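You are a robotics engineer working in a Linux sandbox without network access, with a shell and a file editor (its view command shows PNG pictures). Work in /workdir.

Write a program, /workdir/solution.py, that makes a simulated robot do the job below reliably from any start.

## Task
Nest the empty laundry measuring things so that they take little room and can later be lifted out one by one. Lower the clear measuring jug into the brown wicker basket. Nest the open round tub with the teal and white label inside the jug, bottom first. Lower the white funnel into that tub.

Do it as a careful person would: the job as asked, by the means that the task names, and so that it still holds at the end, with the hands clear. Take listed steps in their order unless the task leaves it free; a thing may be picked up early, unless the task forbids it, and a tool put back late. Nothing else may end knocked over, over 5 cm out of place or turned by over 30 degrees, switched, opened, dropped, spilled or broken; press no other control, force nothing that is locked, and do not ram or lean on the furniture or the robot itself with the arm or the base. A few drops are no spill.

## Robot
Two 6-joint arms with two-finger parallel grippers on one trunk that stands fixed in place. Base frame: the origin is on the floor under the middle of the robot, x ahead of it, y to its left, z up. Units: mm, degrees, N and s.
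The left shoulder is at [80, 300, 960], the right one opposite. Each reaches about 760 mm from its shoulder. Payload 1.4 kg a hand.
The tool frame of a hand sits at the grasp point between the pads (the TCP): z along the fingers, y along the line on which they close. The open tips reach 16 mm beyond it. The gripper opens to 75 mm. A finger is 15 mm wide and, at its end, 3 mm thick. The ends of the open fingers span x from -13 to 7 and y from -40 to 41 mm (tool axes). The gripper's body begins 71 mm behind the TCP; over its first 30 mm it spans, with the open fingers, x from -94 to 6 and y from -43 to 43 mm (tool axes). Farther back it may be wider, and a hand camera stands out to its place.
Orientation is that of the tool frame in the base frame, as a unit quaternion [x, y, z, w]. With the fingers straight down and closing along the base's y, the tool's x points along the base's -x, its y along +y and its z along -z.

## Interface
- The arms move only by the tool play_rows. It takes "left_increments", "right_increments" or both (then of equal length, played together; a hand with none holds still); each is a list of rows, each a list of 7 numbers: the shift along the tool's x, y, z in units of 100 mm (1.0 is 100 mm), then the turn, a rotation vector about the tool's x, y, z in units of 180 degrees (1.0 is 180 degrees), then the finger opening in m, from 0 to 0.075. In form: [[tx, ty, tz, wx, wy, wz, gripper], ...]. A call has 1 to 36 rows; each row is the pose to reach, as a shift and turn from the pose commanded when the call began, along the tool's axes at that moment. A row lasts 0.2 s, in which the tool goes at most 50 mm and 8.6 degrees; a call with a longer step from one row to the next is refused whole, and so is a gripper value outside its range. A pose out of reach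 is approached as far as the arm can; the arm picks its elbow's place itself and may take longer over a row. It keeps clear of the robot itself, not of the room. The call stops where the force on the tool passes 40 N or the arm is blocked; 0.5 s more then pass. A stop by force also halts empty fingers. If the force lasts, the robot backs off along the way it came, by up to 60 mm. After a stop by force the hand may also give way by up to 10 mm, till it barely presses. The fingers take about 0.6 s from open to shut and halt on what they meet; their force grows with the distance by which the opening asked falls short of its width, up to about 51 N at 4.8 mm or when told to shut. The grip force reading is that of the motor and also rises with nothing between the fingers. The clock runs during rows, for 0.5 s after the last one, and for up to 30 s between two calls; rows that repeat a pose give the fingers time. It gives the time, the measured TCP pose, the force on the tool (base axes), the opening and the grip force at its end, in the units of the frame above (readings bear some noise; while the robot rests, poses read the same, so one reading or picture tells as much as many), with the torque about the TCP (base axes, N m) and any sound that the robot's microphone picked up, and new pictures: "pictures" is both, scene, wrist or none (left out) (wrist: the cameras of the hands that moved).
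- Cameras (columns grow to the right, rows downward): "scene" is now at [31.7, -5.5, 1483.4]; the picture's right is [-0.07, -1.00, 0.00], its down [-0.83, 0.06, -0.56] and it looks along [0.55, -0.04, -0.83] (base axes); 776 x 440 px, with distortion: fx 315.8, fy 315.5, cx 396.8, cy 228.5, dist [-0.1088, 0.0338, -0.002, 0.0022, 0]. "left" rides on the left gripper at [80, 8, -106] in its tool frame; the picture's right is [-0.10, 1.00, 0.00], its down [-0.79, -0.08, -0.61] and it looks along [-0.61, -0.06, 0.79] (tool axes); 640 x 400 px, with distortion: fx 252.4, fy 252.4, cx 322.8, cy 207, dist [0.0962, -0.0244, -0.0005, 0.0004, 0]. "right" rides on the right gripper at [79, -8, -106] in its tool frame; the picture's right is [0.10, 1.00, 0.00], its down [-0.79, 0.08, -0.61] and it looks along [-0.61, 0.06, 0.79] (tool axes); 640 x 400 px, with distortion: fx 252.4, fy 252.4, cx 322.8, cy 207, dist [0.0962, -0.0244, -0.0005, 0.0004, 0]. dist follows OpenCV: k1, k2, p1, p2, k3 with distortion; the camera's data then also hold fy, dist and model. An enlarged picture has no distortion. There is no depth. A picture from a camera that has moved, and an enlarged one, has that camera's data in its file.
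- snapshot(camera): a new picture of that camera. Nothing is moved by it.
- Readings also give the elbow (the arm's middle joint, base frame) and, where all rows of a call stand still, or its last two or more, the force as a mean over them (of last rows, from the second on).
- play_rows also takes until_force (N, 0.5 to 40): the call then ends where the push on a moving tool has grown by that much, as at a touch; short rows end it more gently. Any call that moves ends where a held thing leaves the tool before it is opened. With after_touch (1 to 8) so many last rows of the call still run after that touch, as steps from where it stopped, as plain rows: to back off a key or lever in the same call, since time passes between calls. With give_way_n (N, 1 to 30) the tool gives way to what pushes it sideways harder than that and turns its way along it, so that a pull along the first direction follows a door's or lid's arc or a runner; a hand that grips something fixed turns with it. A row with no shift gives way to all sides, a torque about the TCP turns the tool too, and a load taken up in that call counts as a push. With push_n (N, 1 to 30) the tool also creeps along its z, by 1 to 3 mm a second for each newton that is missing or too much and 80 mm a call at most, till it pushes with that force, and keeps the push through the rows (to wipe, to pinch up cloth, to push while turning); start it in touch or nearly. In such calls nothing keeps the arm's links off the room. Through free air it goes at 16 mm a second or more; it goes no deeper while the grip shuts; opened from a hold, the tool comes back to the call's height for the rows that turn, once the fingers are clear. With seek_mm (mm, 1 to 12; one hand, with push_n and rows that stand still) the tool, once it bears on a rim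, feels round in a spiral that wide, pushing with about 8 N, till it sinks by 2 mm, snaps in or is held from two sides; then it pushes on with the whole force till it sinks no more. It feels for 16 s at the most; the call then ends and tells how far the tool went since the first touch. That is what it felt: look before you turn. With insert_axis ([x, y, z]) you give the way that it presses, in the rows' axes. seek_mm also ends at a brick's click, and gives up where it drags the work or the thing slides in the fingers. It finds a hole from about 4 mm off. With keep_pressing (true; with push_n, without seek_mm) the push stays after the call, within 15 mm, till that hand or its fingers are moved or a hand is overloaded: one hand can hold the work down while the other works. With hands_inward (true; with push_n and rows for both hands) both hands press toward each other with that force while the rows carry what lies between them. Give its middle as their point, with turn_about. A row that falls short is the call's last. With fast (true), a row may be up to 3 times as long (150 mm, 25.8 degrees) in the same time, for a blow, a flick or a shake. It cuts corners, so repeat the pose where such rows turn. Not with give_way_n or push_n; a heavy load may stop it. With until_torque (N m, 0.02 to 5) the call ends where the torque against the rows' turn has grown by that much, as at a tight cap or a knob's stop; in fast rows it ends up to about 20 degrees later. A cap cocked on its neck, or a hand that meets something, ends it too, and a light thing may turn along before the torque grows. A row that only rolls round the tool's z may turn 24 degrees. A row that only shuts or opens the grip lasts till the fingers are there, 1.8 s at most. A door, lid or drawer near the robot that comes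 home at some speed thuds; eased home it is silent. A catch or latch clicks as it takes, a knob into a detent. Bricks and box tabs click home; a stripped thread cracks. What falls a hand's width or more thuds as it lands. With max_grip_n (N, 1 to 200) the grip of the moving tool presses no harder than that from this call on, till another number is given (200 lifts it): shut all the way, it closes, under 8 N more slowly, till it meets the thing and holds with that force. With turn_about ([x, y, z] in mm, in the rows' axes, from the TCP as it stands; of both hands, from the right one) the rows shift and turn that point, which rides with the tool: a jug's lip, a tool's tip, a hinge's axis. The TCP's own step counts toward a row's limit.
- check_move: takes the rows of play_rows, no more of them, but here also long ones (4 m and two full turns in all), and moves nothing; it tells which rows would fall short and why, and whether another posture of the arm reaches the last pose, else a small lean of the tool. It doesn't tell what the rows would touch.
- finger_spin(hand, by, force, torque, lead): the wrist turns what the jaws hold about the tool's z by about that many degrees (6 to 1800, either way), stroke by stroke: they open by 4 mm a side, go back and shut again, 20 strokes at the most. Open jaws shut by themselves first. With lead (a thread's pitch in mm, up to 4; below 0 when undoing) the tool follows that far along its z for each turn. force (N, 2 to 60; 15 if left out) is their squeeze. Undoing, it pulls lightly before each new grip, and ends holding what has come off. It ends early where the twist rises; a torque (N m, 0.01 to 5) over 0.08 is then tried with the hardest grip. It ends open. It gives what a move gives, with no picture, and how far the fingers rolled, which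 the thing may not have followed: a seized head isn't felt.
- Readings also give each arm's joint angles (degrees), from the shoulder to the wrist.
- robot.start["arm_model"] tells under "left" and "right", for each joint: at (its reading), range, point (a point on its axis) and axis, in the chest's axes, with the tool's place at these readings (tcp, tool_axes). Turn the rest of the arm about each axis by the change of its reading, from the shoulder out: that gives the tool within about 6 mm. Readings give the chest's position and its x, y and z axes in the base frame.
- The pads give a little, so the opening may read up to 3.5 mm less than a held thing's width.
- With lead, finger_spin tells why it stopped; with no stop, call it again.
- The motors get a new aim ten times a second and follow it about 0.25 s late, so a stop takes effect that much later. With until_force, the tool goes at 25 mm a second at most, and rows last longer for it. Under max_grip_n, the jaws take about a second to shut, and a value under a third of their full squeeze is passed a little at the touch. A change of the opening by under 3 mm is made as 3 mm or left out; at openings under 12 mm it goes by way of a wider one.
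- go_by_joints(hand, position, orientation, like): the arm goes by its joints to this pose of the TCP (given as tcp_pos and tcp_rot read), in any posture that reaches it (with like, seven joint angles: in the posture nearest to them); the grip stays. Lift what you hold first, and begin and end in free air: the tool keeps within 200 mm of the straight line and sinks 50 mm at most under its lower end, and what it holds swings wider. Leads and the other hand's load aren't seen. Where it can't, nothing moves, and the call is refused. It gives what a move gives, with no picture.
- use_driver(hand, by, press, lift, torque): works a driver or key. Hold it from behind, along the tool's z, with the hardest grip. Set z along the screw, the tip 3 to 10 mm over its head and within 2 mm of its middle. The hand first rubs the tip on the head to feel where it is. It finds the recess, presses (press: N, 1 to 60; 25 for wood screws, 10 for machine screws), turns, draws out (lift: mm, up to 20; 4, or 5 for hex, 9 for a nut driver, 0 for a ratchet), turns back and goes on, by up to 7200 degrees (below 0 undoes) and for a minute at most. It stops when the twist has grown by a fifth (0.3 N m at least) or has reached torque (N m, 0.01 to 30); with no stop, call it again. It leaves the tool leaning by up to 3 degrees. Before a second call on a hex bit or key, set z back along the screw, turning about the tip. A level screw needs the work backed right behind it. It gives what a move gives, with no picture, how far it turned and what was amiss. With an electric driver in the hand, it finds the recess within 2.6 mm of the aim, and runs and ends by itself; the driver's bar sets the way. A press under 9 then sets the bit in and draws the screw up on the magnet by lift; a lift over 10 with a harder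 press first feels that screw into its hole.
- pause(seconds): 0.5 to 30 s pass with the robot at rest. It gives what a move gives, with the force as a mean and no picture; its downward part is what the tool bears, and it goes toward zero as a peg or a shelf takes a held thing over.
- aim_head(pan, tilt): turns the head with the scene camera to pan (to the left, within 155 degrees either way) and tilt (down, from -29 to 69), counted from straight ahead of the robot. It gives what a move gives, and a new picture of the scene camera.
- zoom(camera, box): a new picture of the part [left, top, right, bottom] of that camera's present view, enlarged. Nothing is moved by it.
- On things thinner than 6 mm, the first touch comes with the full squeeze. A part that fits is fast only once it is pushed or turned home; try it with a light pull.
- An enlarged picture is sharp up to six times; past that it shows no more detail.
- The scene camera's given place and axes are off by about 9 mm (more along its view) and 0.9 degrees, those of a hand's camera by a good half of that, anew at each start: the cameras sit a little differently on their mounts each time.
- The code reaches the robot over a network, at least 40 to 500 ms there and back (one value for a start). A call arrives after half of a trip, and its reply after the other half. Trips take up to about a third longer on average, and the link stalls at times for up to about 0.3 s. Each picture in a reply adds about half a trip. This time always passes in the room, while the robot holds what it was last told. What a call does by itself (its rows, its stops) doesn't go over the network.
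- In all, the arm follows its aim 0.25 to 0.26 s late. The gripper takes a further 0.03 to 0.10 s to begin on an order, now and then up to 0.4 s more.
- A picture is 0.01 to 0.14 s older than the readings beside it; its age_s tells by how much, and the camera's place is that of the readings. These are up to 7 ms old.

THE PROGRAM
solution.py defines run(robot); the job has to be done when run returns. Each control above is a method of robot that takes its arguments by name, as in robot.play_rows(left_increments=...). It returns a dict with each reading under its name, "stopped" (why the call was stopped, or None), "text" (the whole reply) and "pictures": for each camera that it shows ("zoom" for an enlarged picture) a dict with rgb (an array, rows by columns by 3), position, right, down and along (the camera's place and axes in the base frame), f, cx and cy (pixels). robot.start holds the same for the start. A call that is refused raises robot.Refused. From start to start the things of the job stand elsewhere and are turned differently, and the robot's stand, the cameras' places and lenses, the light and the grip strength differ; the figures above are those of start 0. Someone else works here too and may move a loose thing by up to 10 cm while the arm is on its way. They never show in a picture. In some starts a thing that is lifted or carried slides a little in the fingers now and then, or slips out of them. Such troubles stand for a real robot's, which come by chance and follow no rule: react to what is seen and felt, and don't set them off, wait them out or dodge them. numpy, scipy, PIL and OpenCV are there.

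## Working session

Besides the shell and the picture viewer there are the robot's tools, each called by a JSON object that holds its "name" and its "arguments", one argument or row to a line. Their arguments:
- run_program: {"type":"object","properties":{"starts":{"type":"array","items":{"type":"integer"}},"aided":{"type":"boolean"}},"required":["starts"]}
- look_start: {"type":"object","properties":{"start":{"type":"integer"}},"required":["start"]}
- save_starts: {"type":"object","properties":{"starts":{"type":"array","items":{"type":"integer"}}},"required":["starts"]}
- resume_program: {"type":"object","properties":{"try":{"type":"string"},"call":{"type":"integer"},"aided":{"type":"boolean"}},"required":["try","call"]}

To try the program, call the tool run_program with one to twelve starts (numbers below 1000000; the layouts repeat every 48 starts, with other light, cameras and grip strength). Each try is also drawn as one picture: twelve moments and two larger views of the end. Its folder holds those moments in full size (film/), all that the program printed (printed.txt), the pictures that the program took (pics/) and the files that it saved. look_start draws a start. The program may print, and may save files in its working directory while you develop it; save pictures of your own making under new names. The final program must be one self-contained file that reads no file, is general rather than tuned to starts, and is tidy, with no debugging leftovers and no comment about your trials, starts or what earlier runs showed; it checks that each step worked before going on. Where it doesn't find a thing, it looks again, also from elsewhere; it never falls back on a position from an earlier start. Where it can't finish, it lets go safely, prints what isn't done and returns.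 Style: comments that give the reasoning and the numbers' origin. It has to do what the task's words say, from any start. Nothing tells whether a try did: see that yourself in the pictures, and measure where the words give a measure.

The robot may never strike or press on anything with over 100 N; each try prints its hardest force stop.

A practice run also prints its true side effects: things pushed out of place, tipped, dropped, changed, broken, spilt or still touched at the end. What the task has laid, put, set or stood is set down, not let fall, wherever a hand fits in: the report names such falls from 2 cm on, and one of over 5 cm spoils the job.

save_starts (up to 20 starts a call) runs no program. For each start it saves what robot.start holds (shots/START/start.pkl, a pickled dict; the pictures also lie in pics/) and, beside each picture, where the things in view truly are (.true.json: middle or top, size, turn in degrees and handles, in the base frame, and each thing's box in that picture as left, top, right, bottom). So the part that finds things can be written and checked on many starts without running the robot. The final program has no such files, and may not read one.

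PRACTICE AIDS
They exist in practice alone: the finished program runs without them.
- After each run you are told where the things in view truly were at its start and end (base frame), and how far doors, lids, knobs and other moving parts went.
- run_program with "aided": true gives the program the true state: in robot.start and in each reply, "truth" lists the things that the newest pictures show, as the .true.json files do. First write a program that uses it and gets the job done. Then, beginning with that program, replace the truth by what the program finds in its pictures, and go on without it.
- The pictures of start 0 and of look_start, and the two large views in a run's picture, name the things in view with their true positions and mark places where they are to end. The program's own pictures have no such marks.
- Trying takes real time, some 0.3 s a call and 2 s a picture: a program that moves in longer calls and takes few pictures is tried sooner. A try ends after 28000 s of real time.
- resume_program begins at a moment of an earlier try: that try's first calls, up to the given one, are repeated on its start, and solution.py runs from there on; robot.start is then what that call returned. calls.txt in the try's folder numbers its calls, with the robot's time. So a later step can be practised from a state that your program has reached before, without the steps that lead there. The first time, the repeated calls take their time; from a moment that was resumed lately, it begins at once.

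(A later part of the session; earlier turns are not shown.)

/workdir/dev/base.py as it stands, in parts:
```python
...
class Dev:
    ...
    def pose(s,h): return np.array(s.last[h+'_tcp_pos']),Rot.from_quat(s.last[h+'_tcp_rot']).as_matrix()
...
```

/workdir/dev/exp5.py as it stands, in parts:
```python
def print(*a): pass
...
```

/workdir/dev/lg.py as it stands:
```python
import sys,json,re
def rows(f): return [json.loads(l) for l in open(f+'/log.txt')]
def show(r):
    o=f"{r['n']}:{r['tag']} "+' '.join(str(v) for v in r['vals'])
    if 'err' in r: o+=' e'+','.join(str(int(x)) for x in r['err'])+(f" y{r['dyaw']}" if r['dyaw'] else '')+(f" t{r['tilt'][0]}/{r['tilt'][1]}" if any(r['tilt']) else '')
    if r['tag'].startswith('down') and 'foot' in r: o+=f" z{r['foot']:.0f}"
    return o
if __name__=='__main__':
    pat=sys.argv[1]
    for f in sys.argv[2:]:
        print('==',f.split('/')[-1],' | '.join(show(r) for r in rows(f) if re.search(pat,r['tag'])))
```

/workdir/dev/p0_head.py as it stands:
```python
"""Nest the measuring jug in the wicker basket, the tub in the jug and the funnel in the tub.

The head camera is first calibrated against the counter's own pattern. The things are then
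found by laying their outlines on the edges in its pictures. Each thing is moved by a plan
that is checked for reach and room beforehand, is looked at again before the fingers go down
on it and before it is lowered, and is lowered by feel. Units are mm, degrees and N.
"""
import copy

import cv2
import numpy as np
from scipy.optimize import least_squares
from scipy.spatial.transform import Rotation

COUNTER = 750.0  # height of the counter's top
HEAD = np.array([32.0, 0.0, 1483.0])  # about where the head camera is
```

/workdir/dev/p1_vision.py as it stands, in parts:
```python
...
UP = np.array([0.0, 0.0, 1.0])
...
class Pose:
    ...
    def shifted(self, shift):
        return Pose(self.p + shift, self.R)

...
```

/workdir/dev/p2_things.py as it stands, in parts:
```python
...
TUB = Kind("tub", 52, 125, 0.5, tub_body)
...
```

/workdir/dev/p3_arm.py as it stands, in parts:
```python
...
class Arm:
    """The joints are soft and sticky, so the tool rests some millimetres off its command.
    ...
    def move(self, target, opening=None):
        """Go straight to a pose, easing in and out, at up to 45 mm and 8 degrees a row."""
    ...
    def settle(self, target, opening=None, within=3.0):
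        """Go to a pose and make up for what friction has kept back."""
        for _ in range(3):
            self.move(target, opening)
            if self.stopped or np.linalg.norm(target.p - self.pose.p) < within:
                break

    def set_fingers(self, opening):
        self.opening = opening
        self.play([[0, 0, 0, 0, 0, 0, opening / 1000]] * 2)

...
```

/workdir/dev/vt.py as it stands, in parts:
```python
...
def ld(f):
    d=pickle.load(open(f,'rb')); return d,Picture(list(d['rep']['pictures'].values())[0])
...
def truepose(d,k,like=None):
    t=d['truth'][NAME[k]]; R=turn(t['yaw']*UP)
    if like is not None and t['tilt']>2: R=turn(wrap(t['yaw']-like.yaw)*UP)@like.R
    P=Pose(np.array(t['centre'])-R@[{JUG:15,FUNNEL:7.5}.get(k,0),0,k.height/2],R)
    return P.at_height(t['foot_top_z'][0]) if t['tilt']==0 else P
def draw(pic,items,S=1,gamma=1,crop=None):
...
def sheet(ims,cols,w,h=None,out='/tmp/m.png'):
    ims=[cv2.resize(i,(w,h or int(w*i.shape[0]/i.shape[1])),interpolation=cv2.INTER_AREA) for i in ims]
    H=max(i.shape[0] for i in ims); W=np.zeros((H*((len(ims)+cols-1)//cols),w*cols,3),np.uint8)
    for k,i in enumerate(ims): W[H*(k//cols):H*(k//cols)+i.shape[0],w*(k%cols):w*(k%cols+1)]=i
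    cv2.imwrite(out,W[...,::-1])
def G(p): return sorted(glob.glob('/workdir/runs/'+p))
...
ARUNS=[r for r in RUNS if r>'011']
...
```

```bash
cd /workdir/dev && python3 - <<'E'
from lg import *
for s in ('016_start54','016_start71','015_start59','015_start54'):
    print(s,[ (r['tag'][:4],r['vals'][:2] if r['tag']!='SETBACK' else '',r['truth']['tub']) for r in rows('../runs/'+s) if r['tag'] in('grip','SETBACK','unmoved tub') and 20<r['n']<45][:9])
E
grep -B3 'left the' ../runs/016_start54/moves.txt | cut -c1-70
cat > t15.py <<'E'
from vt import *
from lg import rows
ims=[]
for r in [r for r in ARUNS if r>'015']:
    for x in [x for x in rows('../runs/'+r) if x['tag']=='hole']:
        T,F=x['truth']['tub'],x['truth'].get('funnel',[0,0]); inn=np.hypot(T[0]-F[0],T[1]-F[1])<45
        if (inn and x['vals'][0]<.5) or (not inn and x['vals'][0]>.22):
            d,p=ld(G(r+f"/{x['n']:03d}_*.pkl")[0]); print(r,x['n'],x['vals'],inn,F); ims.append(draw(p,[],S=3,crop=(truepose(d,TUB).p+115*UP,75)))
sheet(ims[:8],4,400)
E
python3 t15.py
```

```text
016_start54 [('unmo', [0.98], [474.0, 394.0, 813.0, -109.0, 0]), ('grip', [1.2, 3.8], [479.0, 397.0, 813.0, -103.0, 0]), ('SETB', '', [449.0, 405.0, 813.0, -145.0, 0]), ('unmo', [1.01], [449.0, 405.0, 813.0, -145.0, 0]), ('grip', [1.1, 4.6], [455.0, 408.0, 813.0, -139.0, 1]), ('SETB', '', [418.0, 456.0, 813.0, 176.0, 0]), ('unmo', [0.97], [418.0, 456.0, 813.0, 176.0, 0]), ('grip', [-1.2, 4.6], [422.0, 461.0, 813.0, -178.0, 1])]
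016_start71 [('unmo', [0.92], [506.0, 316.0, 813.0, 54.0, 0]), ('grip', [0.8, 3.5], [507.0, 316.0, 813.0, 55.0, 0]), ('SETB', '', [466.0, 359.0, 813.0, 57.0, 0]), ('unmo', [0.98], [466.0, 359.0, 813.0, 57.0, 0]), ('grip', [1.7, 4.0], [467.0, 360.0, 813.0, 58.0, 1]), ('SETB', '', [414.0, 385.0, 813.0, 53.0, 0]), ('unmo', [1.0], [414.0, 385.0, 813.0, 53.0, 0]), ('grip', [1.5, 4.6], [415.0, 386.0, 813.0, 55.0, 0])]
015_start59 [('unmo', [0.97], [414.0, 546.0, 813.0, 139.0, 0]), ('grip', [0.8, 4.5], [419.0, 551.0, 813.0, 145.0, 1]), ('SETB', '', [401.0, 544.0, 813.0, 137.0, 0]), ('unmo', [0.97], [401.0, 544.0, 813.0, 137.0, 0]), ('grip', [1.4, 4.0], [405.0, 548.0, 813.0, 143.0, 1]), ('grip', [1.2, 15.5], [496.0, 85.0, 825.0, 82.0, 0]), ('unmo', [0.98], [496.0, 85.0, 825.0, 82.0, 0])]
015_start54 [('unmo', [0.97], [474.0, 394.0, 813.0, -109.0, 0]), ('grip', [0.5, 4.2], [480.0, 396.0, 813.0, -103.0, 1]), ('grip', [1.1, 14.8], [436.0, 80.0, 825.0, -151.0, 0]), ('SETB', '', [436.0, 80.0, 825.0, -151.0, 0])]
129.1 l 2 [462.1 444.3 883.4] Fz 1.8 gap 44.1 None
130.3 l 2 [461.8 443.3 875.2] Fz 1.9 gap 44.1 None
131.9 l 2 [462.1 443.9 875. ] Fz 2.0 gap 3.8 None
133.7 l 7 [462.8 445.9 995.9] Fz -1.6 gap 0.0 stopped in row 5 (left h
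--
165.6 l 2 [435.8 454.4 882.8] Fz 1.7 gap 44.1 None
166.8 l 2 [435.1 454.4 875.1] Fz 1.6 gap 44.1 None
168.4 l 2 [436.2 453.9 875. ] Fz 1.3 gap 4.6 None
170.8 l 7 [ 432.8  455.4 1007. ] Fz 0.0 gap 0.0 stopped in row 6 (left
015_start61 29 [0.33] False [450.0, -460.0, 792.0, 55.0, 0]
015_start65 47 [0.47] True [534.0, 0.0, 821.0, 66.0, 20]
015_start67 29 [0.25] False [621.0, -405.0, 792.0, -115.0, 0]
015_start67 39 [0.37] True [548.0, 30.0, 821.0, -73.0, 21]
015_start67 45 [0.38] True [548.0, 30.0, 821.0, -73.0, 21]
016_start54 53 [0.4] True [462.0, 54.0, 820.0, -18.0, 19]
016_start55 39 [0.45] True [512.0, 9.0, 821.0, 23.0, 19]
016_start62 46 [0.43] True [453.0, 33.0, 820.0, 18.0, 18]
016_start64 39 [0.45] True [464.0, 85.0, 821.0, 31.0, 18]
016_start70 39 [0.3] True [495.0, 50.0, 821.0, -29.0, 19]
016_start70 45 [0.28] True [495.0, 50.0, 821.0, -29.0, 19]
016_start70 51 [0.33] True [495.0, 50.0, 821.0, -29.0, 19]
016_start74 29 [0.25] False [594.0, -417.0, 792.0, 49.0, 0]
```

View /tmp/m.png

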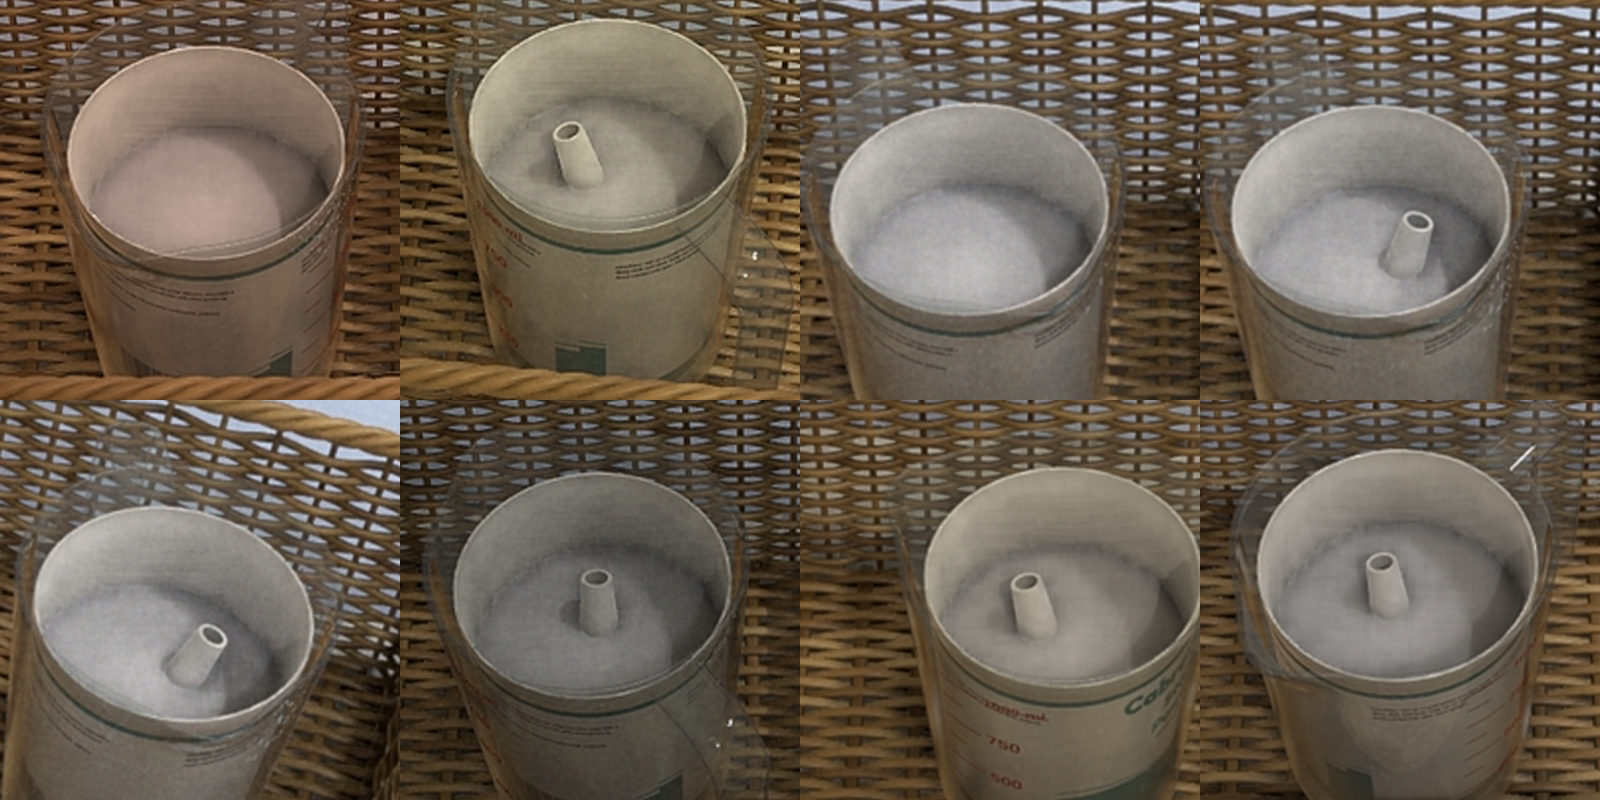

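```bash
cd /workdir && grep -n -i 'left' runs/016_start54/calls.txt | sed -n '3,14p' | cut -c1-150
cat > dev/exp6.py <<'E'


def run(robot):
    arm=Arm(robot,'left'); out=[]
    def look(tag):
        rep=robot.snapshot(camera='scene'); t=[t for t in rep['truth'] if 'tub' in t['name']][0]
        out.append(f"{tag} z{arm.pose.p[2]:.0f} rel{t['centre'][2]+62.5-arm.pose.p[2]:.0f} t{t['tilt']} g{arm.gap}")
    arm.opening=44
    if DEEP: arm.settle(arm.pose.shifted(-DEEP*UP),within=2)
    arm.set_fingers(0); look('shut'); robot.snapshot(camera='left')
    for i in range(N):
        arm.move(arm.pose.shifted(STEP*UP)); look(str(i))
        if arm.stopped: break
    print(' | '.join(out))
E
cat > dev/mkx.sh <<'E'
cd /workdir/dev; (cat p0_head.py p1_vision.py p2_things.py p3_arm.py p4_plan.py $1; echo "$2") > ../solution.py
E
sh dev/mkx.sh exp6.py "DEEP,N,STEP=0,7,28"
```

```text
(no output)
```

```bash
cd /workdir && awk 'NR>68 && NR<86' runs/016_start54/calls.txt | cut -c1-130
```

```text
69 113.1 s zoom
70 116.3 s zoom
71 120.5 s play_rows
72 122.6 s play_rows
73 123.8 s play_rows
74 124.0 s zoom
75 125.5 s play_rows
76 126.7 s play_rows
77 127.9 s play_rows
78 129.1 s play_rows
79 130.3 s play_rows
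80 131.9 s play_rows
81 133.7 s play_rows
82 135.0 s play_rows
83 136.2 s play_rows
84 139.4 s play_rows
85 140.7 s aim_head
```

{"name": "resume_program", "arguments": {
  "try": "runs/016_start54",
  "call": 79,
  "aided": true
}}

```text
start 54: the program ran to its end; ended at 136 s after 7 calls; force stops 0; side effects: none; picture: runs/017_start54/film.png
truly, at the start (base frame, mm): measuring jug middle [437.0, -197.0, 822.0], turned -74.0 degrees; wicker basket middle [450.0, 100.0, 815.0], turned -90.0 degrees; empty stain powder tub middle [474.0, 394.0, 813.0], turned -109.0 degrees; funnel middle [491.0, -407.0, 792.0], turned -105.0 degrees; top left built-in cupboard drawer middle [509.0, 413.0, 556.0], slid to 0.0 (shut 0.0, open 353.0)
truly, at the end (base frame, mm): measuring jug middle [432.0, 48.0, 830.0], turned -136.0 degrees; wicker basket middle [450.0, 100.0, 815.0], turned -90.0 degrees; empty stain powder tub middle [455.0, 406.0, 813.0], turned -104.0 degrees; funnel middle [491.0, -407.0, 792.0], turned -105.0 degrees; top left built-in cupboard drawer middle [509.0, 413.0, 556.0], slid to 0.0 (shut 0.0, open 353.0)
truly, parts that move: top left built-in cupboard drawer slides from 0 (shut) to 353 (open) mm: 0 at the start, 0 to 0 on the way, 0 at the end
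shut z875 rel1 t0 g3.8 | 0 z879 rel-1 t4 g3.8 | 1 z921 rel-46 t0 g0.0
```

```bash
cd /workdir && ls runs/017_start54/pics; python3 - <<'E'
import cv2,glob,numpy as np
fs=sorted(glob.glob('runs/017_start54/pics/*.png')); ims=[]
for f in fs:
    im=cv2.imread(f)
    if 'left' in f and not f.split('/')[-1].startswith('000'): ims.insert(0,cv2.resize(im[60:340,180:460],(500,500),interpolation=cv2.INTER_CUBIC))
    elif 'scene' in f and not f.split('/')[-1].startswith('000'): ims.append(cv2.resize(im[160:280,190:310],(500,500),interpolation=cv2.INTER_CUBIC))
cv2.imwrite('/tmp/m.png',np.hstack(ims[:3]))
E
```

```text
101_scene.json
101_scene.png
102_left.json
102_left.png
104_scene.json
104_scene.png
106_scene.json
106_scene.png
```

View /tmp/m.png

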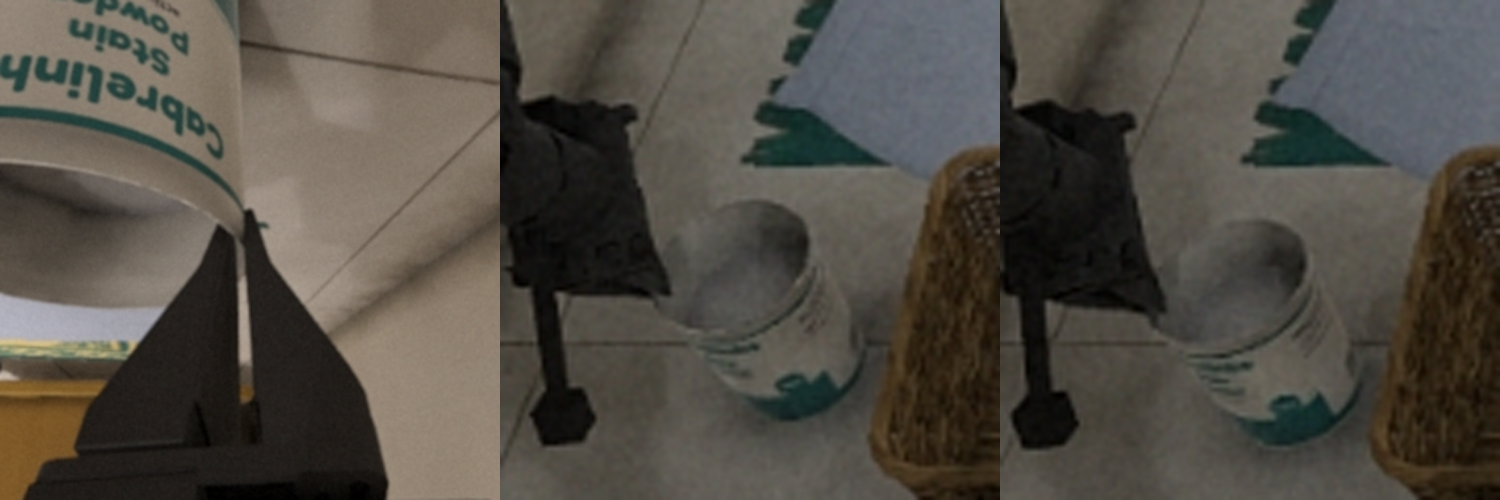

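```bash
cd /workdir; ls dev; wc -l dev/p*.py; cat dev/mk.sh dev/mkx.sh dev/exp6.py dev/hook.py
```

```text
an.py
base.py
exp1.py
exp2.py
exp3.py
exp4.py
exp5.py
exp6.py
good_016.py
hook.py
kin.py
lg.py
mk.sh
mkx.sh
mont.py
old_p1.py
old_p4.py
old_p6.py
ov.py
p0_head.py
p1_vision.py
p2_things.py
p2b_calib.py
p2c_find.py
p3_arm.py
p4_plan.py
p5_eyes.py
p6_job.py
reach.py
stub.py
t1.py
t10.py
t11.py
t12.py
t13.py
t14.py
t15.py
t16.py
t17.py
t2.py
t3.py
t4.py
t5.py
t6.py
t7.py
t8.py
t9.py
vt.py
   17 dev/p0_head.py
  257 dev/p1_vision.py
   82 dev/p2_things.py
   43 dev/p2b_calib.py
  160 dev/p2c_find.py
   87 dev/p3_arm.py
  240 dev/p4_plan.py
  148 dev/p5_eyes.py
  147 dev/p6_job.py
 1181 total
cd /workdir/dev; cat p0_head.py p1_vision.py p2_things.py p2b_calib.py p2c_find.py p3_arm.py p4_plan.py p5_eyes.py p6_job.py hook.py > ../solution.py; python3 -c "import ast;ast.parse(open('../solution.py').read())"
cd /workdir/dev; (cat p0_head.py p1_vision.py p2_things.py p3_arm.py p4_plan.py $1; echo "$2") > ../solution.py


def run(robot):
    arm=Arm(robot,'left'); out=[]
    def look(tag):
        rep=robot.snapshot(camera='scene'); t=[t for t in rep['truth'] if 'tub' in t['name']][0]
        out.append(f"{tag} z{arm.pose.p[2]:.0f} rel{t['centre'][2]+62.5-arm.pose.p[2]:.0f} t{t['tilt']} g{arm.gap}")
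    arm.opening=44
    if DEEP: arm.settle(arm.pose.shifted(-DEEP*UP),within=2)
    arm.set_fingers(0); look('shut'); robot.snapshot(camera='left')
    for i in range(N):
        arm.move(arm.pose.shifted(STEP*UP)); look(str(i))
        if arm.stopped: break
    print(' | '.join(out))


# ---- dev hook
import pickle, json
LOG=open('log.txt','w'); MOVES=open('moves.txt','w')
NAME={JUG:'measuring jug',TUB:'empty stain powder tub',FUNNEL:'funnel',BASKET:'wicker basket'}
class Spy:
    def __init__(s,r): s.r=r; s.start=r.start; s.truth={}; s.n=0; s.arms=[]; s.t=0
    def __getattr__(s,name):
        def call(**kw):
            rep=getattr(s.r,name)(**kw); s.t=rep.get('t',s.t)
            for t in rep.get('truth') or []: s.truth[t['name']]=t
            if rep.get('pictures'):
                s.n+=1; arms={a.hand:dict(p=a.pose.p,R=a.pose.R,elbow=a.elbow,gap=a.gap) for a in s.arms}
                tag='head' if s.n<5 else name
                pickle.dump({'rep':rep,'arms':arms,'truth':dict(s.truth)},open(f'{s.n:03d}_{tag}.pkl','wb'))
            return rep
        return call
_init=Arm.__init__
def init(self,robot,hand): _init(self,robot,hand); SPY.arms.append(self)
Arm.__init__=init
_play=Arm.play
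def play(self,rows):
    _play(self,rows)
    print(SPY.t,self.hand[0],len(rows),self.pose.p.round(1),'Fz',self.support,'gap',self.gap,self.stopped,file=MOVES,flush=True)
    if self.stopped: note('STOP',None,self.stopped)
Arm.play=play
def note(tag,pose,*vals,fresh=0):
    if fresh and SPY.truth: SPY.snapshot(camera='scene')
    row=dict(tag=tag,n=SPY.n,t=SPY.t,vals=[v if isinstance(v,str) else round(float(v),2) for v in vals])
    k=[k for k in NAME if k.name==tag.split()[-1]]
    if pose is not None:
        row['p']=pose.p.tolist(); row['R']=pose.R.tolist()
        if k and NAME[k[0]] in SPY.truth:
            k=k[0]; t=SPY.truth[NAME[k]]
            row['err']=(pose([{JUG:15,FUNNEL:7.5}.get(k,0),0,k.height/2])-t['centre']).round().tolist()
            dy=wrap(pose.yaw-t['yaw']); row['dyaw']=round(float(0 if k is TUB else wrap(2*dy)/2 if k is BASKET else dy)); row['tilt']=[round(float(pose.tilt)),t['tilt']]; row['foot']=t['foot_top_z'][0]
    row['truth']={k.name:[*t['centre'],t['yaw'],t['tilt']] for k in NAME for t in [SPY.truth.get(NAME[k])] if t}
    print(json.dumps(row),file=LOG,flush=True)
_run=run
def run(robot):
    global SPY
    SPY=Spy(robot); _run(SPY); note('END',None)
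```

```bash
cd /workdir/dev; cat p0_head.py p1_vision.py p2_things.py
```

```text
"""Nest the measuring jug in the wicker basket, the tub in the jug and the funnel in the tub.

The head camera is first calibrated against the counter's own pattern. The things are then
found by laying their outlines on the edges in its pictures. Each thing is moved by a plan
that is checked for reach and room beforehand, is looked at again before the fingers go down
on it and before it is lowered, and is lowered by feel. Units are mm, degrees and N.
"""
import copy

import cv2
import numpy as np
from scipy.optimize import least_squares
from scipy.spatial.transform import Rotation

COUNTER = 750.0  # height of the counter's top
HEAD = np.array([32.0, 0.0, 1483.0])  # about where the head camera is


# ---------------------------------------------------------------- geometry
# These helpers also take whole arrays of angles and poses, so that thousands of plans can
# be weighed at once.

UP = np.array([0.0, 0.0, 1.0])


def level(degrees):
    """The level unit vector at this bearing."""
    a = np.radians(degrees)
    return np.stack([np.cos(a), np.sin(a), np.zeros_like(a)], -1)


def bearing(v):
    return np.degrees(np.arctan2(v[..., 1], v[..., 0]))


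def across(v):
    """The level length of a vector."""
    return np.hypot(v[..., 0], v[..., 1])


def times(amount, vector):
    return np.asarray(amount, float)[..., None] * vector


def wrap(degrees):
    return (degrees + 180) % 360 - 180


def turn(vector):
    """The rotation matrix of a rotation vector in degrees."""
    v = np.asarray(vector, float)
    return Rotation.from_rotvec(v.reshape(-1, 3), degrees=True).as_matrix().reshape(v.shape + (3,))


def turn_vector(matrix):
    return Rotation.from_matrix(matrix).as_rotvec(degrees=True)


def rotated(matrix, points):
    return np.einsum("...ij,...j->...i", matrix, points)


class Pose:
    """A place and a turn. A thing's own frame has its origin in the middle of its foot, z up
    its axis and x toward its handle or tab (the basket's along its length)."""

    def __init__(self, p, R):
        self.p, self.R = np.array(p, float), np.array(R, float)

    @staticmethod
    def upright(p, yaw):
        return Pose(p, turn(times(yaw, UP)))

    def __call__(self, points):
        return rotated(self.R, points) + self.p

    def __mul__(self, other):
        return Pose(self(other.p), self.R @ other.R)

    def inverse(self):
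        back = self.R.swapaxes(-1, -2)
        return Pose(-rotated(back, self.p), back)

    def shifted(self, shift):
        return Pose(self.p + shift, self.R)

    def at_height(self, z):
        return self.shifted(times(z - self.p[..., 2], UP))

    def turned(self, vector, about):
        R = turn(vector)
        return Pose(about + rotated(R, self.p - about), R @ self.R)

    @property
    def tilt(self):
        return np.degrees(np.arccos(np.clip(self.R[..., 2, 2], -1, 1)))

    @property
    def yaw(self):
        return bearing(self.R[..., 0])


# ---------------------------------------------------------------- pictures

class Picture:
    """A camera's picture, with the camera's geometry and the picture's edges."""

    def __init__(self, data):
        self.eye = np.array(data["position"], float)
        self.axes = np.array([data["right"], data["down"], data["along"]], float)
        self.focal = np.array([data["f"], data.get("fy", data["f"])])
        self.centre = np.array([data["cx"], data["cy"]])
        self.dist = data.get("dist", np.zeros(5))
        self.rgb = data["rgb"].astype(np.float32)
        self.height, self.width = self.rgb.shape[:2]
        # Logarithms make contrast independent of the light; the two colour differences
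        # ignore shadows and carry the jug's faint green.
        r, g, b = np.log(self.rgb + 8).transpose(2, 0, 1)
        self.layers = [(r + g + b) / 3, r - g, g - b]
        self.faint, self.fields = 0.001, {}
        self.clear = np.zeros((self.height, self.width), np.uint8)  # where nothing is known to be in the way
        self.clear[2:-2, 2:-2] = 1

    def remounted(self, error):
        """This picture with its camera shifted and turned along and round the camera's own axes."""
        other = copy.copy(self)
        other.eye, other.axes = self.eye + error[:3] @ self.axes, turn(error[3:]) @ self.axes
        return other

    def showing(self, layers, faint):
        """This picture with other layers to take its edges from, in which steps of less than
        faint count as grain."""
        other = copy.copy(self)
        other.layers, other.faint, other.fields = layers, faint, {}
        return other

    def project(self, points):
        v = (points - self.eye) @ self.axes.T
        depth = np.maximum(v[..., 2], 1.0)
        x, y = v[..., 0] / depth, v[..., 1] / depth
        k1, k2, p1, p2 = self.dist[:4]
        rr = np.minimum(x * x + y * y, 3.0)  # the lens model folds back far outside the picture
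        gain = 1 + k1 * rr + k2 * rr * rr
        bent = [x * gain + 2 * p1 * x * y + p2 * (rr + 2 * x * x),
                y * gain + 2 * p2 * x * y + p1 * (rr + 2 * y * y)]
        return np.stack(bent, -1) * self.focal + self.centre

    def scale(self, point):
        """Pixels to a millimetre at this point."""
        return self.focal[0] / max((point - self.eye) @ self.axes[2], 1.0)

    def holds(self, pixels):
        return self.sample(self.clear, pixels) > 0

    def area(self, points, margin):
        """The convex area that these points cover in the picture, widened by margin in mm."""
        ring = margin * level(np.arange(0, 360, 30.0)) @ self.axes
        corners = self.project((points[:, None] + ring).reshape(-1, 3)).clip(-5000, 5000)
        return cv2.fillConvexPoly(np.zeros_like(self.clear), cv2.convexHull(corners.astype(np.int32)), 1)

    def within(self, area):
        """This picture with only that area counted as in sight."""
        other = copy.copy(self)
        other.clear = self.clear & area
        return other

    def behind(self, points, margin):
        """This picture with something convex in the way."""
        return self.within(1 - self.area(points, margin))

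    def sample(self, image, pixels):
        at = np.rint(pixels).astype(int)
        return image[at[..., 1].clip(0, self.height - 1), at[..., 0].clip(0, self.width - 1)]

    def edges(self, blur):
        """Each pixel's edge normal as a complex number of twice its angle, so that steps and
        lines of either sign count alike. Its size nears 1 once the contrast is well over
        the grain: the faint jug then weighs as much as a tile joint."""
        blur = 2 ** (np.round(2 * np.log2(max(blur, 1.0))) / 2)
        if blur not in self.fields:
            doubled, energy = 0, 0
            for layer in self.layers:
                soft = cv2.GaussianBlur(layer, (0, 0), blur)
                slope = cv2.Sobel(soft, -1, 1, 0) + 1j * cv2.Sobel(soft, -1, 0, 1)
                slope /= np.percentile(np.abs(slope[::3, ::3]), 20) + 0.4 * self.faint / blur
                doubled, energy = doubled + slope ** 2, energy + np.abs(slope) ** 2
            # A second blur fills the middle of a thin line, where the slope is nil.
            real, imaginary, energy = (cv2.GaussianBlur(part, (0, 0), 0.8 * blur) for part in (doubled.real, doubled.imag, energy))
            self.fields[blur] = (real + 1j * imaginary) / (energy + 60), np.sqrt(energy)
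        return self.fields[blur]


# ---------------------------------------------------------------- outlines
# An outline is an array of short strokes [stroke, end, xyz] in the thing's own frame, as
# seen from an eye given in that frame.

def strokes(path, spacing=4.0):
    path = np.asarray(path, float)
    run = np.r_[0, np.cumsum(np.linalg.norm(np.diff(path, axis=0), axis=1))]
    at = np.linspace(0, run[-1], max(2, int(run[-1] / spacing) + 1))
    points = np.stack([np.interp(at, run, path[:, k]) for k in range(3)], -1)
    return np.stack([points[:-1], points[1:]], 1)


def arc(radius, z, start=0.0, end=360.0, spacing=4.0):
    return strokes(radius * level(np.linspace(start, end, 90)) + z * UP, spacing)


def facing(eye, low, high):
    """The bearings between which a cone through two (radius, z) circles faces the eye."""
    slope = (high[0] - low[0]) / (high[1] - low[1])
    cosine = (low[0] + slope * (eye[2] - low[1])) / max(np.hypot(*eye[:2]), 1e-6)
    half = np.degrees(np.arccos(np.clip(cosine, -1, 1)))
    return bearing(eye) - half, bearing(eye) + half


def flanks(eye, low, high, spacing=4.0):
    """The two straight sides of such a cone's silhouette."""
    return np.concatenate([strokes([r * level(a) + z * UP for r, z in (low, high)], spacing)
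                           for a in facing(eye, low, high)])


def alignment(picture, outline, pose, blur, shifts=0):
    """How well an edge runs along each stroke, and whether the stroke is in sight. The
    picture is blurred by so many mm, which is about how far an edge may lie off."""
    field = picture.edges(blur * picture.scale(pose.p))[0]
    ends = picture.project(pose(outline(pose.inverse()(picture.eye))) + shifts)
    middle, way = ends.mean(-2), (ends[..., 1, :] - ends[..., 0, :]) @ [1, 1j]
    return -(picture.sample(field, middle) * np.conj(way / (np.abs(way) + 1e-9)) ** 2).real, picture.holds(middle)


def sweep(picture, outline, pose, shifts, blur):
    """The match of an outline at many shifts that are too small to change its look: 0 by
    chance, 1 at best. An outline that is mostly hidden can't match well."""
    along, shown = alignment(picture, outline, pose, blur, shifts[:, None, None])
    return (along * shown).sum(-1) / np.maximum(shown.sum(-1), 0.6 * shown.shape[-1])


def fit(picture, outline, prior, about, spread, start=None, reach=4.0):
    """Pull an outline onto the picture's edges. spread is how far the prior may be off:
    x, y, z in mm, then turns round these axes through the point `about`, in degrees.
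    Returns the pose and its match."""
    spread = np.maximum(np.array(spread, float), 1e-3)
    start = start or prior
    pivot = prior.inverse()(about)
    x = np.r_[start(pivot) - about, Rotation.from_matrix(start.R @ prior.R.T).as_rotvec(degrees=True)]

    def posed(x):
        return prior.turned(x[3:], about).shifted(x[:3])

    scale = picture.scale(about)
    taps = np.linspace(-2.5, 2.5, 21)
    for width in np.geomspace(reach * scale, max(0.6 * scale, 1.0), 12):
        field, strength = picture.edges(min(width / 2.5, 0.8 * scale))
        own = outline(posed(x).inverse()(picture.eye))
        ends = picture.project(posed(x)(own))
        middle, way = ends.mean(1), (ends[:, 1] - ends[:, 0]) @ [1, 1j]
        way /= np.abs(way) + 1e-9
        normal = np.stack([-way.imag, way.real], -1)
        # Each stroke looks to both sides for edges that run its way, and is drawn to their
        # mean; one that finds none, being hidden or faint, pulls only weakly.
        beside = middle[:, None] + (taps * width)[:, None] * normal[:, None]
        along = -(picture.sample(field, beside) * np.conj(way[:, None]) ** 2).real
        crest = picture.sample(strength, beside)
        vote = along.clip(0) ** 4 * crest / (crest.max(1, keepdims=True) + 1e-9) * np.exp(-taps ** 2 / 2)
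        total = vote.sum(1)
        offset = vote @ (taps * width) / (total + 1e-9)
        weight = total / (total + 1.0) * picture.holds(middle) / width ** 2
        slopes = np.stack([((picture.project(posed(x + step)(own.mean(1))) - picture.project(posed(x)(own.mean(1))))
                            * normal).sum(-1) * 10 for step in 0.1 * np.eye(6)], -1)
        weight *= 0.5  # neighbouring strokes err together
        x = x + np.linalg.solve((slopes.T * weight) @ slopes + np.diag(spread ** -2),
                                (slopes.T * weight) @ offset * 1.3 - x / spread ** 2)
    return posed(x), sweep(picture, outline, posed(x), np.zeros((1, 3)), 0.7)[0]


# ---------------------------------------------------------------- the things
# Their shapes were measured in enlarged pictures. A circle is given as (radius, height).

def cone(eye, low, high, spacing=4.0):
    """The silhouette of an opaque cone's sides and of its low end."""
    ends = (0, 360) if eye[2] < low[1] else facing(eye, low, high)
    return np.concatenate([flanks(eye, low, high, spacing), arc(*low, *ends, spacing)])


def jug_body(eye):
    return np.concatenate([cone(eye, (49.5, 4), (59, 144)), arc(59, 144, -150, 150)])


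def jug_marks(eye):
    """The edges of the strap handle and the spout's lip; the jug is clear, so all of it shows."""
    a = np.linspace(-45, 45, 30)
    lip = times(59 + 13 * np.exp(-(a / 20) ** 2), level(180 + a)) + 144 * UP
    strap = ((60, 131), (86, 131), (94, 127), (99, 118), (99, 48))
    return np.concatenate([strokes(lip, 3)] + [strokes([(r, y, z) for r, z in strap], 3) for y in (-10, 10)])


def tub_body(eye):
    low, high = (46.5, 3), (51.5, 124)
    near = facing(eye, low, high)
    stripe = arc(51, 109, *near)  # the lower edge of the teal line
    return np.concatenate([cone(eye, low, high), stripe, arc(*high, *((0, 360) if eye[2] > 124 else near))])


def funnel_body(eye):
    mouth, lip, neck, tip = (37.5, 0), (37.5, 6), (8, 51), (6, 85)
    (left, right), (far_left, far_right) = facing(eye, mouth, lip), facing(eye, lip, neck)
    parts = [arc(*mouth, left, right, 3), arc(*lip, far_left, left, 3), arc(*lip, right, far_right, 3), flanks(eye, neck, tip, 2)]
    if far_right - far_left < 359:  # from steeply above, the cone has no flanks
        parts.append(flanks(eye, lip, neck, 3))
    if eye[2] > 85:
        parts.append(arc(4.5, 85, spacing=2))
    return np.concatenate(parts)


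def funnel_marks(eye):
    """The tab's edge, as far as the cone leaves it in sight."""
    edge = strokes([(x, y, 2) for x, y in ((37, -11), (47, -11), (51, -9), (52.5, -5), (52.5, 5), (51, 9), (47, 11), (37, 11))], 2)
    way = eye - edge[:, 0]
    sight = edge[:, :1] + times(np.arange(4, 70, 4.0), (way / np.linalg.norm(way, axis=1, keepdims=True))[:, None])
    hidden = across(sight) < np.interp(sight[..., 2], [0, 6.5, 51, 85], [37, 37, 8, 6], left=0, right=0)
    return edge[~hidden.any(1)]


class Kind:
    """A round thing. Its body looks the same however it is turned; its marks show the turn.
    `sure` is the least match that counts as finding it, and is low for what shows faintly."""

    def __init__(self, name, radius, height, sure, body=None, marks=None):
        self.name, self.radius, self.height, self.sure = name, radius, height, sure
        self.body, self.marks = body, marks

    def outline(self, eye):
        return np.concatenate([self.body(eye), self.marks(eye)]) if self.marks else self.body(eye)

    def hull(self):
        return np.concatenate([arc(self.radius, z, spacing=20)[:, 0] for z in (0, self.height)])


JUG = Kind("jug", 59.5, 145, 0.3, jug_body, jug_marks)
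TUB = Kind("tub", 52, 125, 0.5, tub_body)
FUNNEL = Kind("funnel", 45, 85, 0.55, funnel_body, funnel_marks)

# The basket is 360 x 250 mm at its rope rim and tapers to 310 x 200 mm inside. Its wall is
# taken as 14 mm to either side of a rounded rectangle.
BASKET = Kind("basket", 220, 130, 0.5)
BASKET_HALF, BASKET_CORNER, BASKET_WALL, BASKET_FLOOR = np.array([169, 114]), 30, 14, 7
BASKET_ROPE = strokes([np.sign(level(a // 90 * 90 + 45)) * [140, 85, 0] + 33 * level(a) + 121 * UP
                       for a in np.arange(0, 361, 10.0) + 5], 10)
BASKET_HULL = np.r_[BASKET_ROPE[:, 0], BASKET_ROPE[:, 0] * [0.9, 0.88, 0]]


def inside_basket(basket, points):
    """How far points lie inside the middle of the basket's wall, seen from above."""
    beyond = np.abs(basket.inverse()(points)[..., :2]) - BASKET_HALF + BASKET_CORNER
    return BASKET_CORNER - across(beyond.clip(0)) - beyond.max(-1).clip(None, 0)
```

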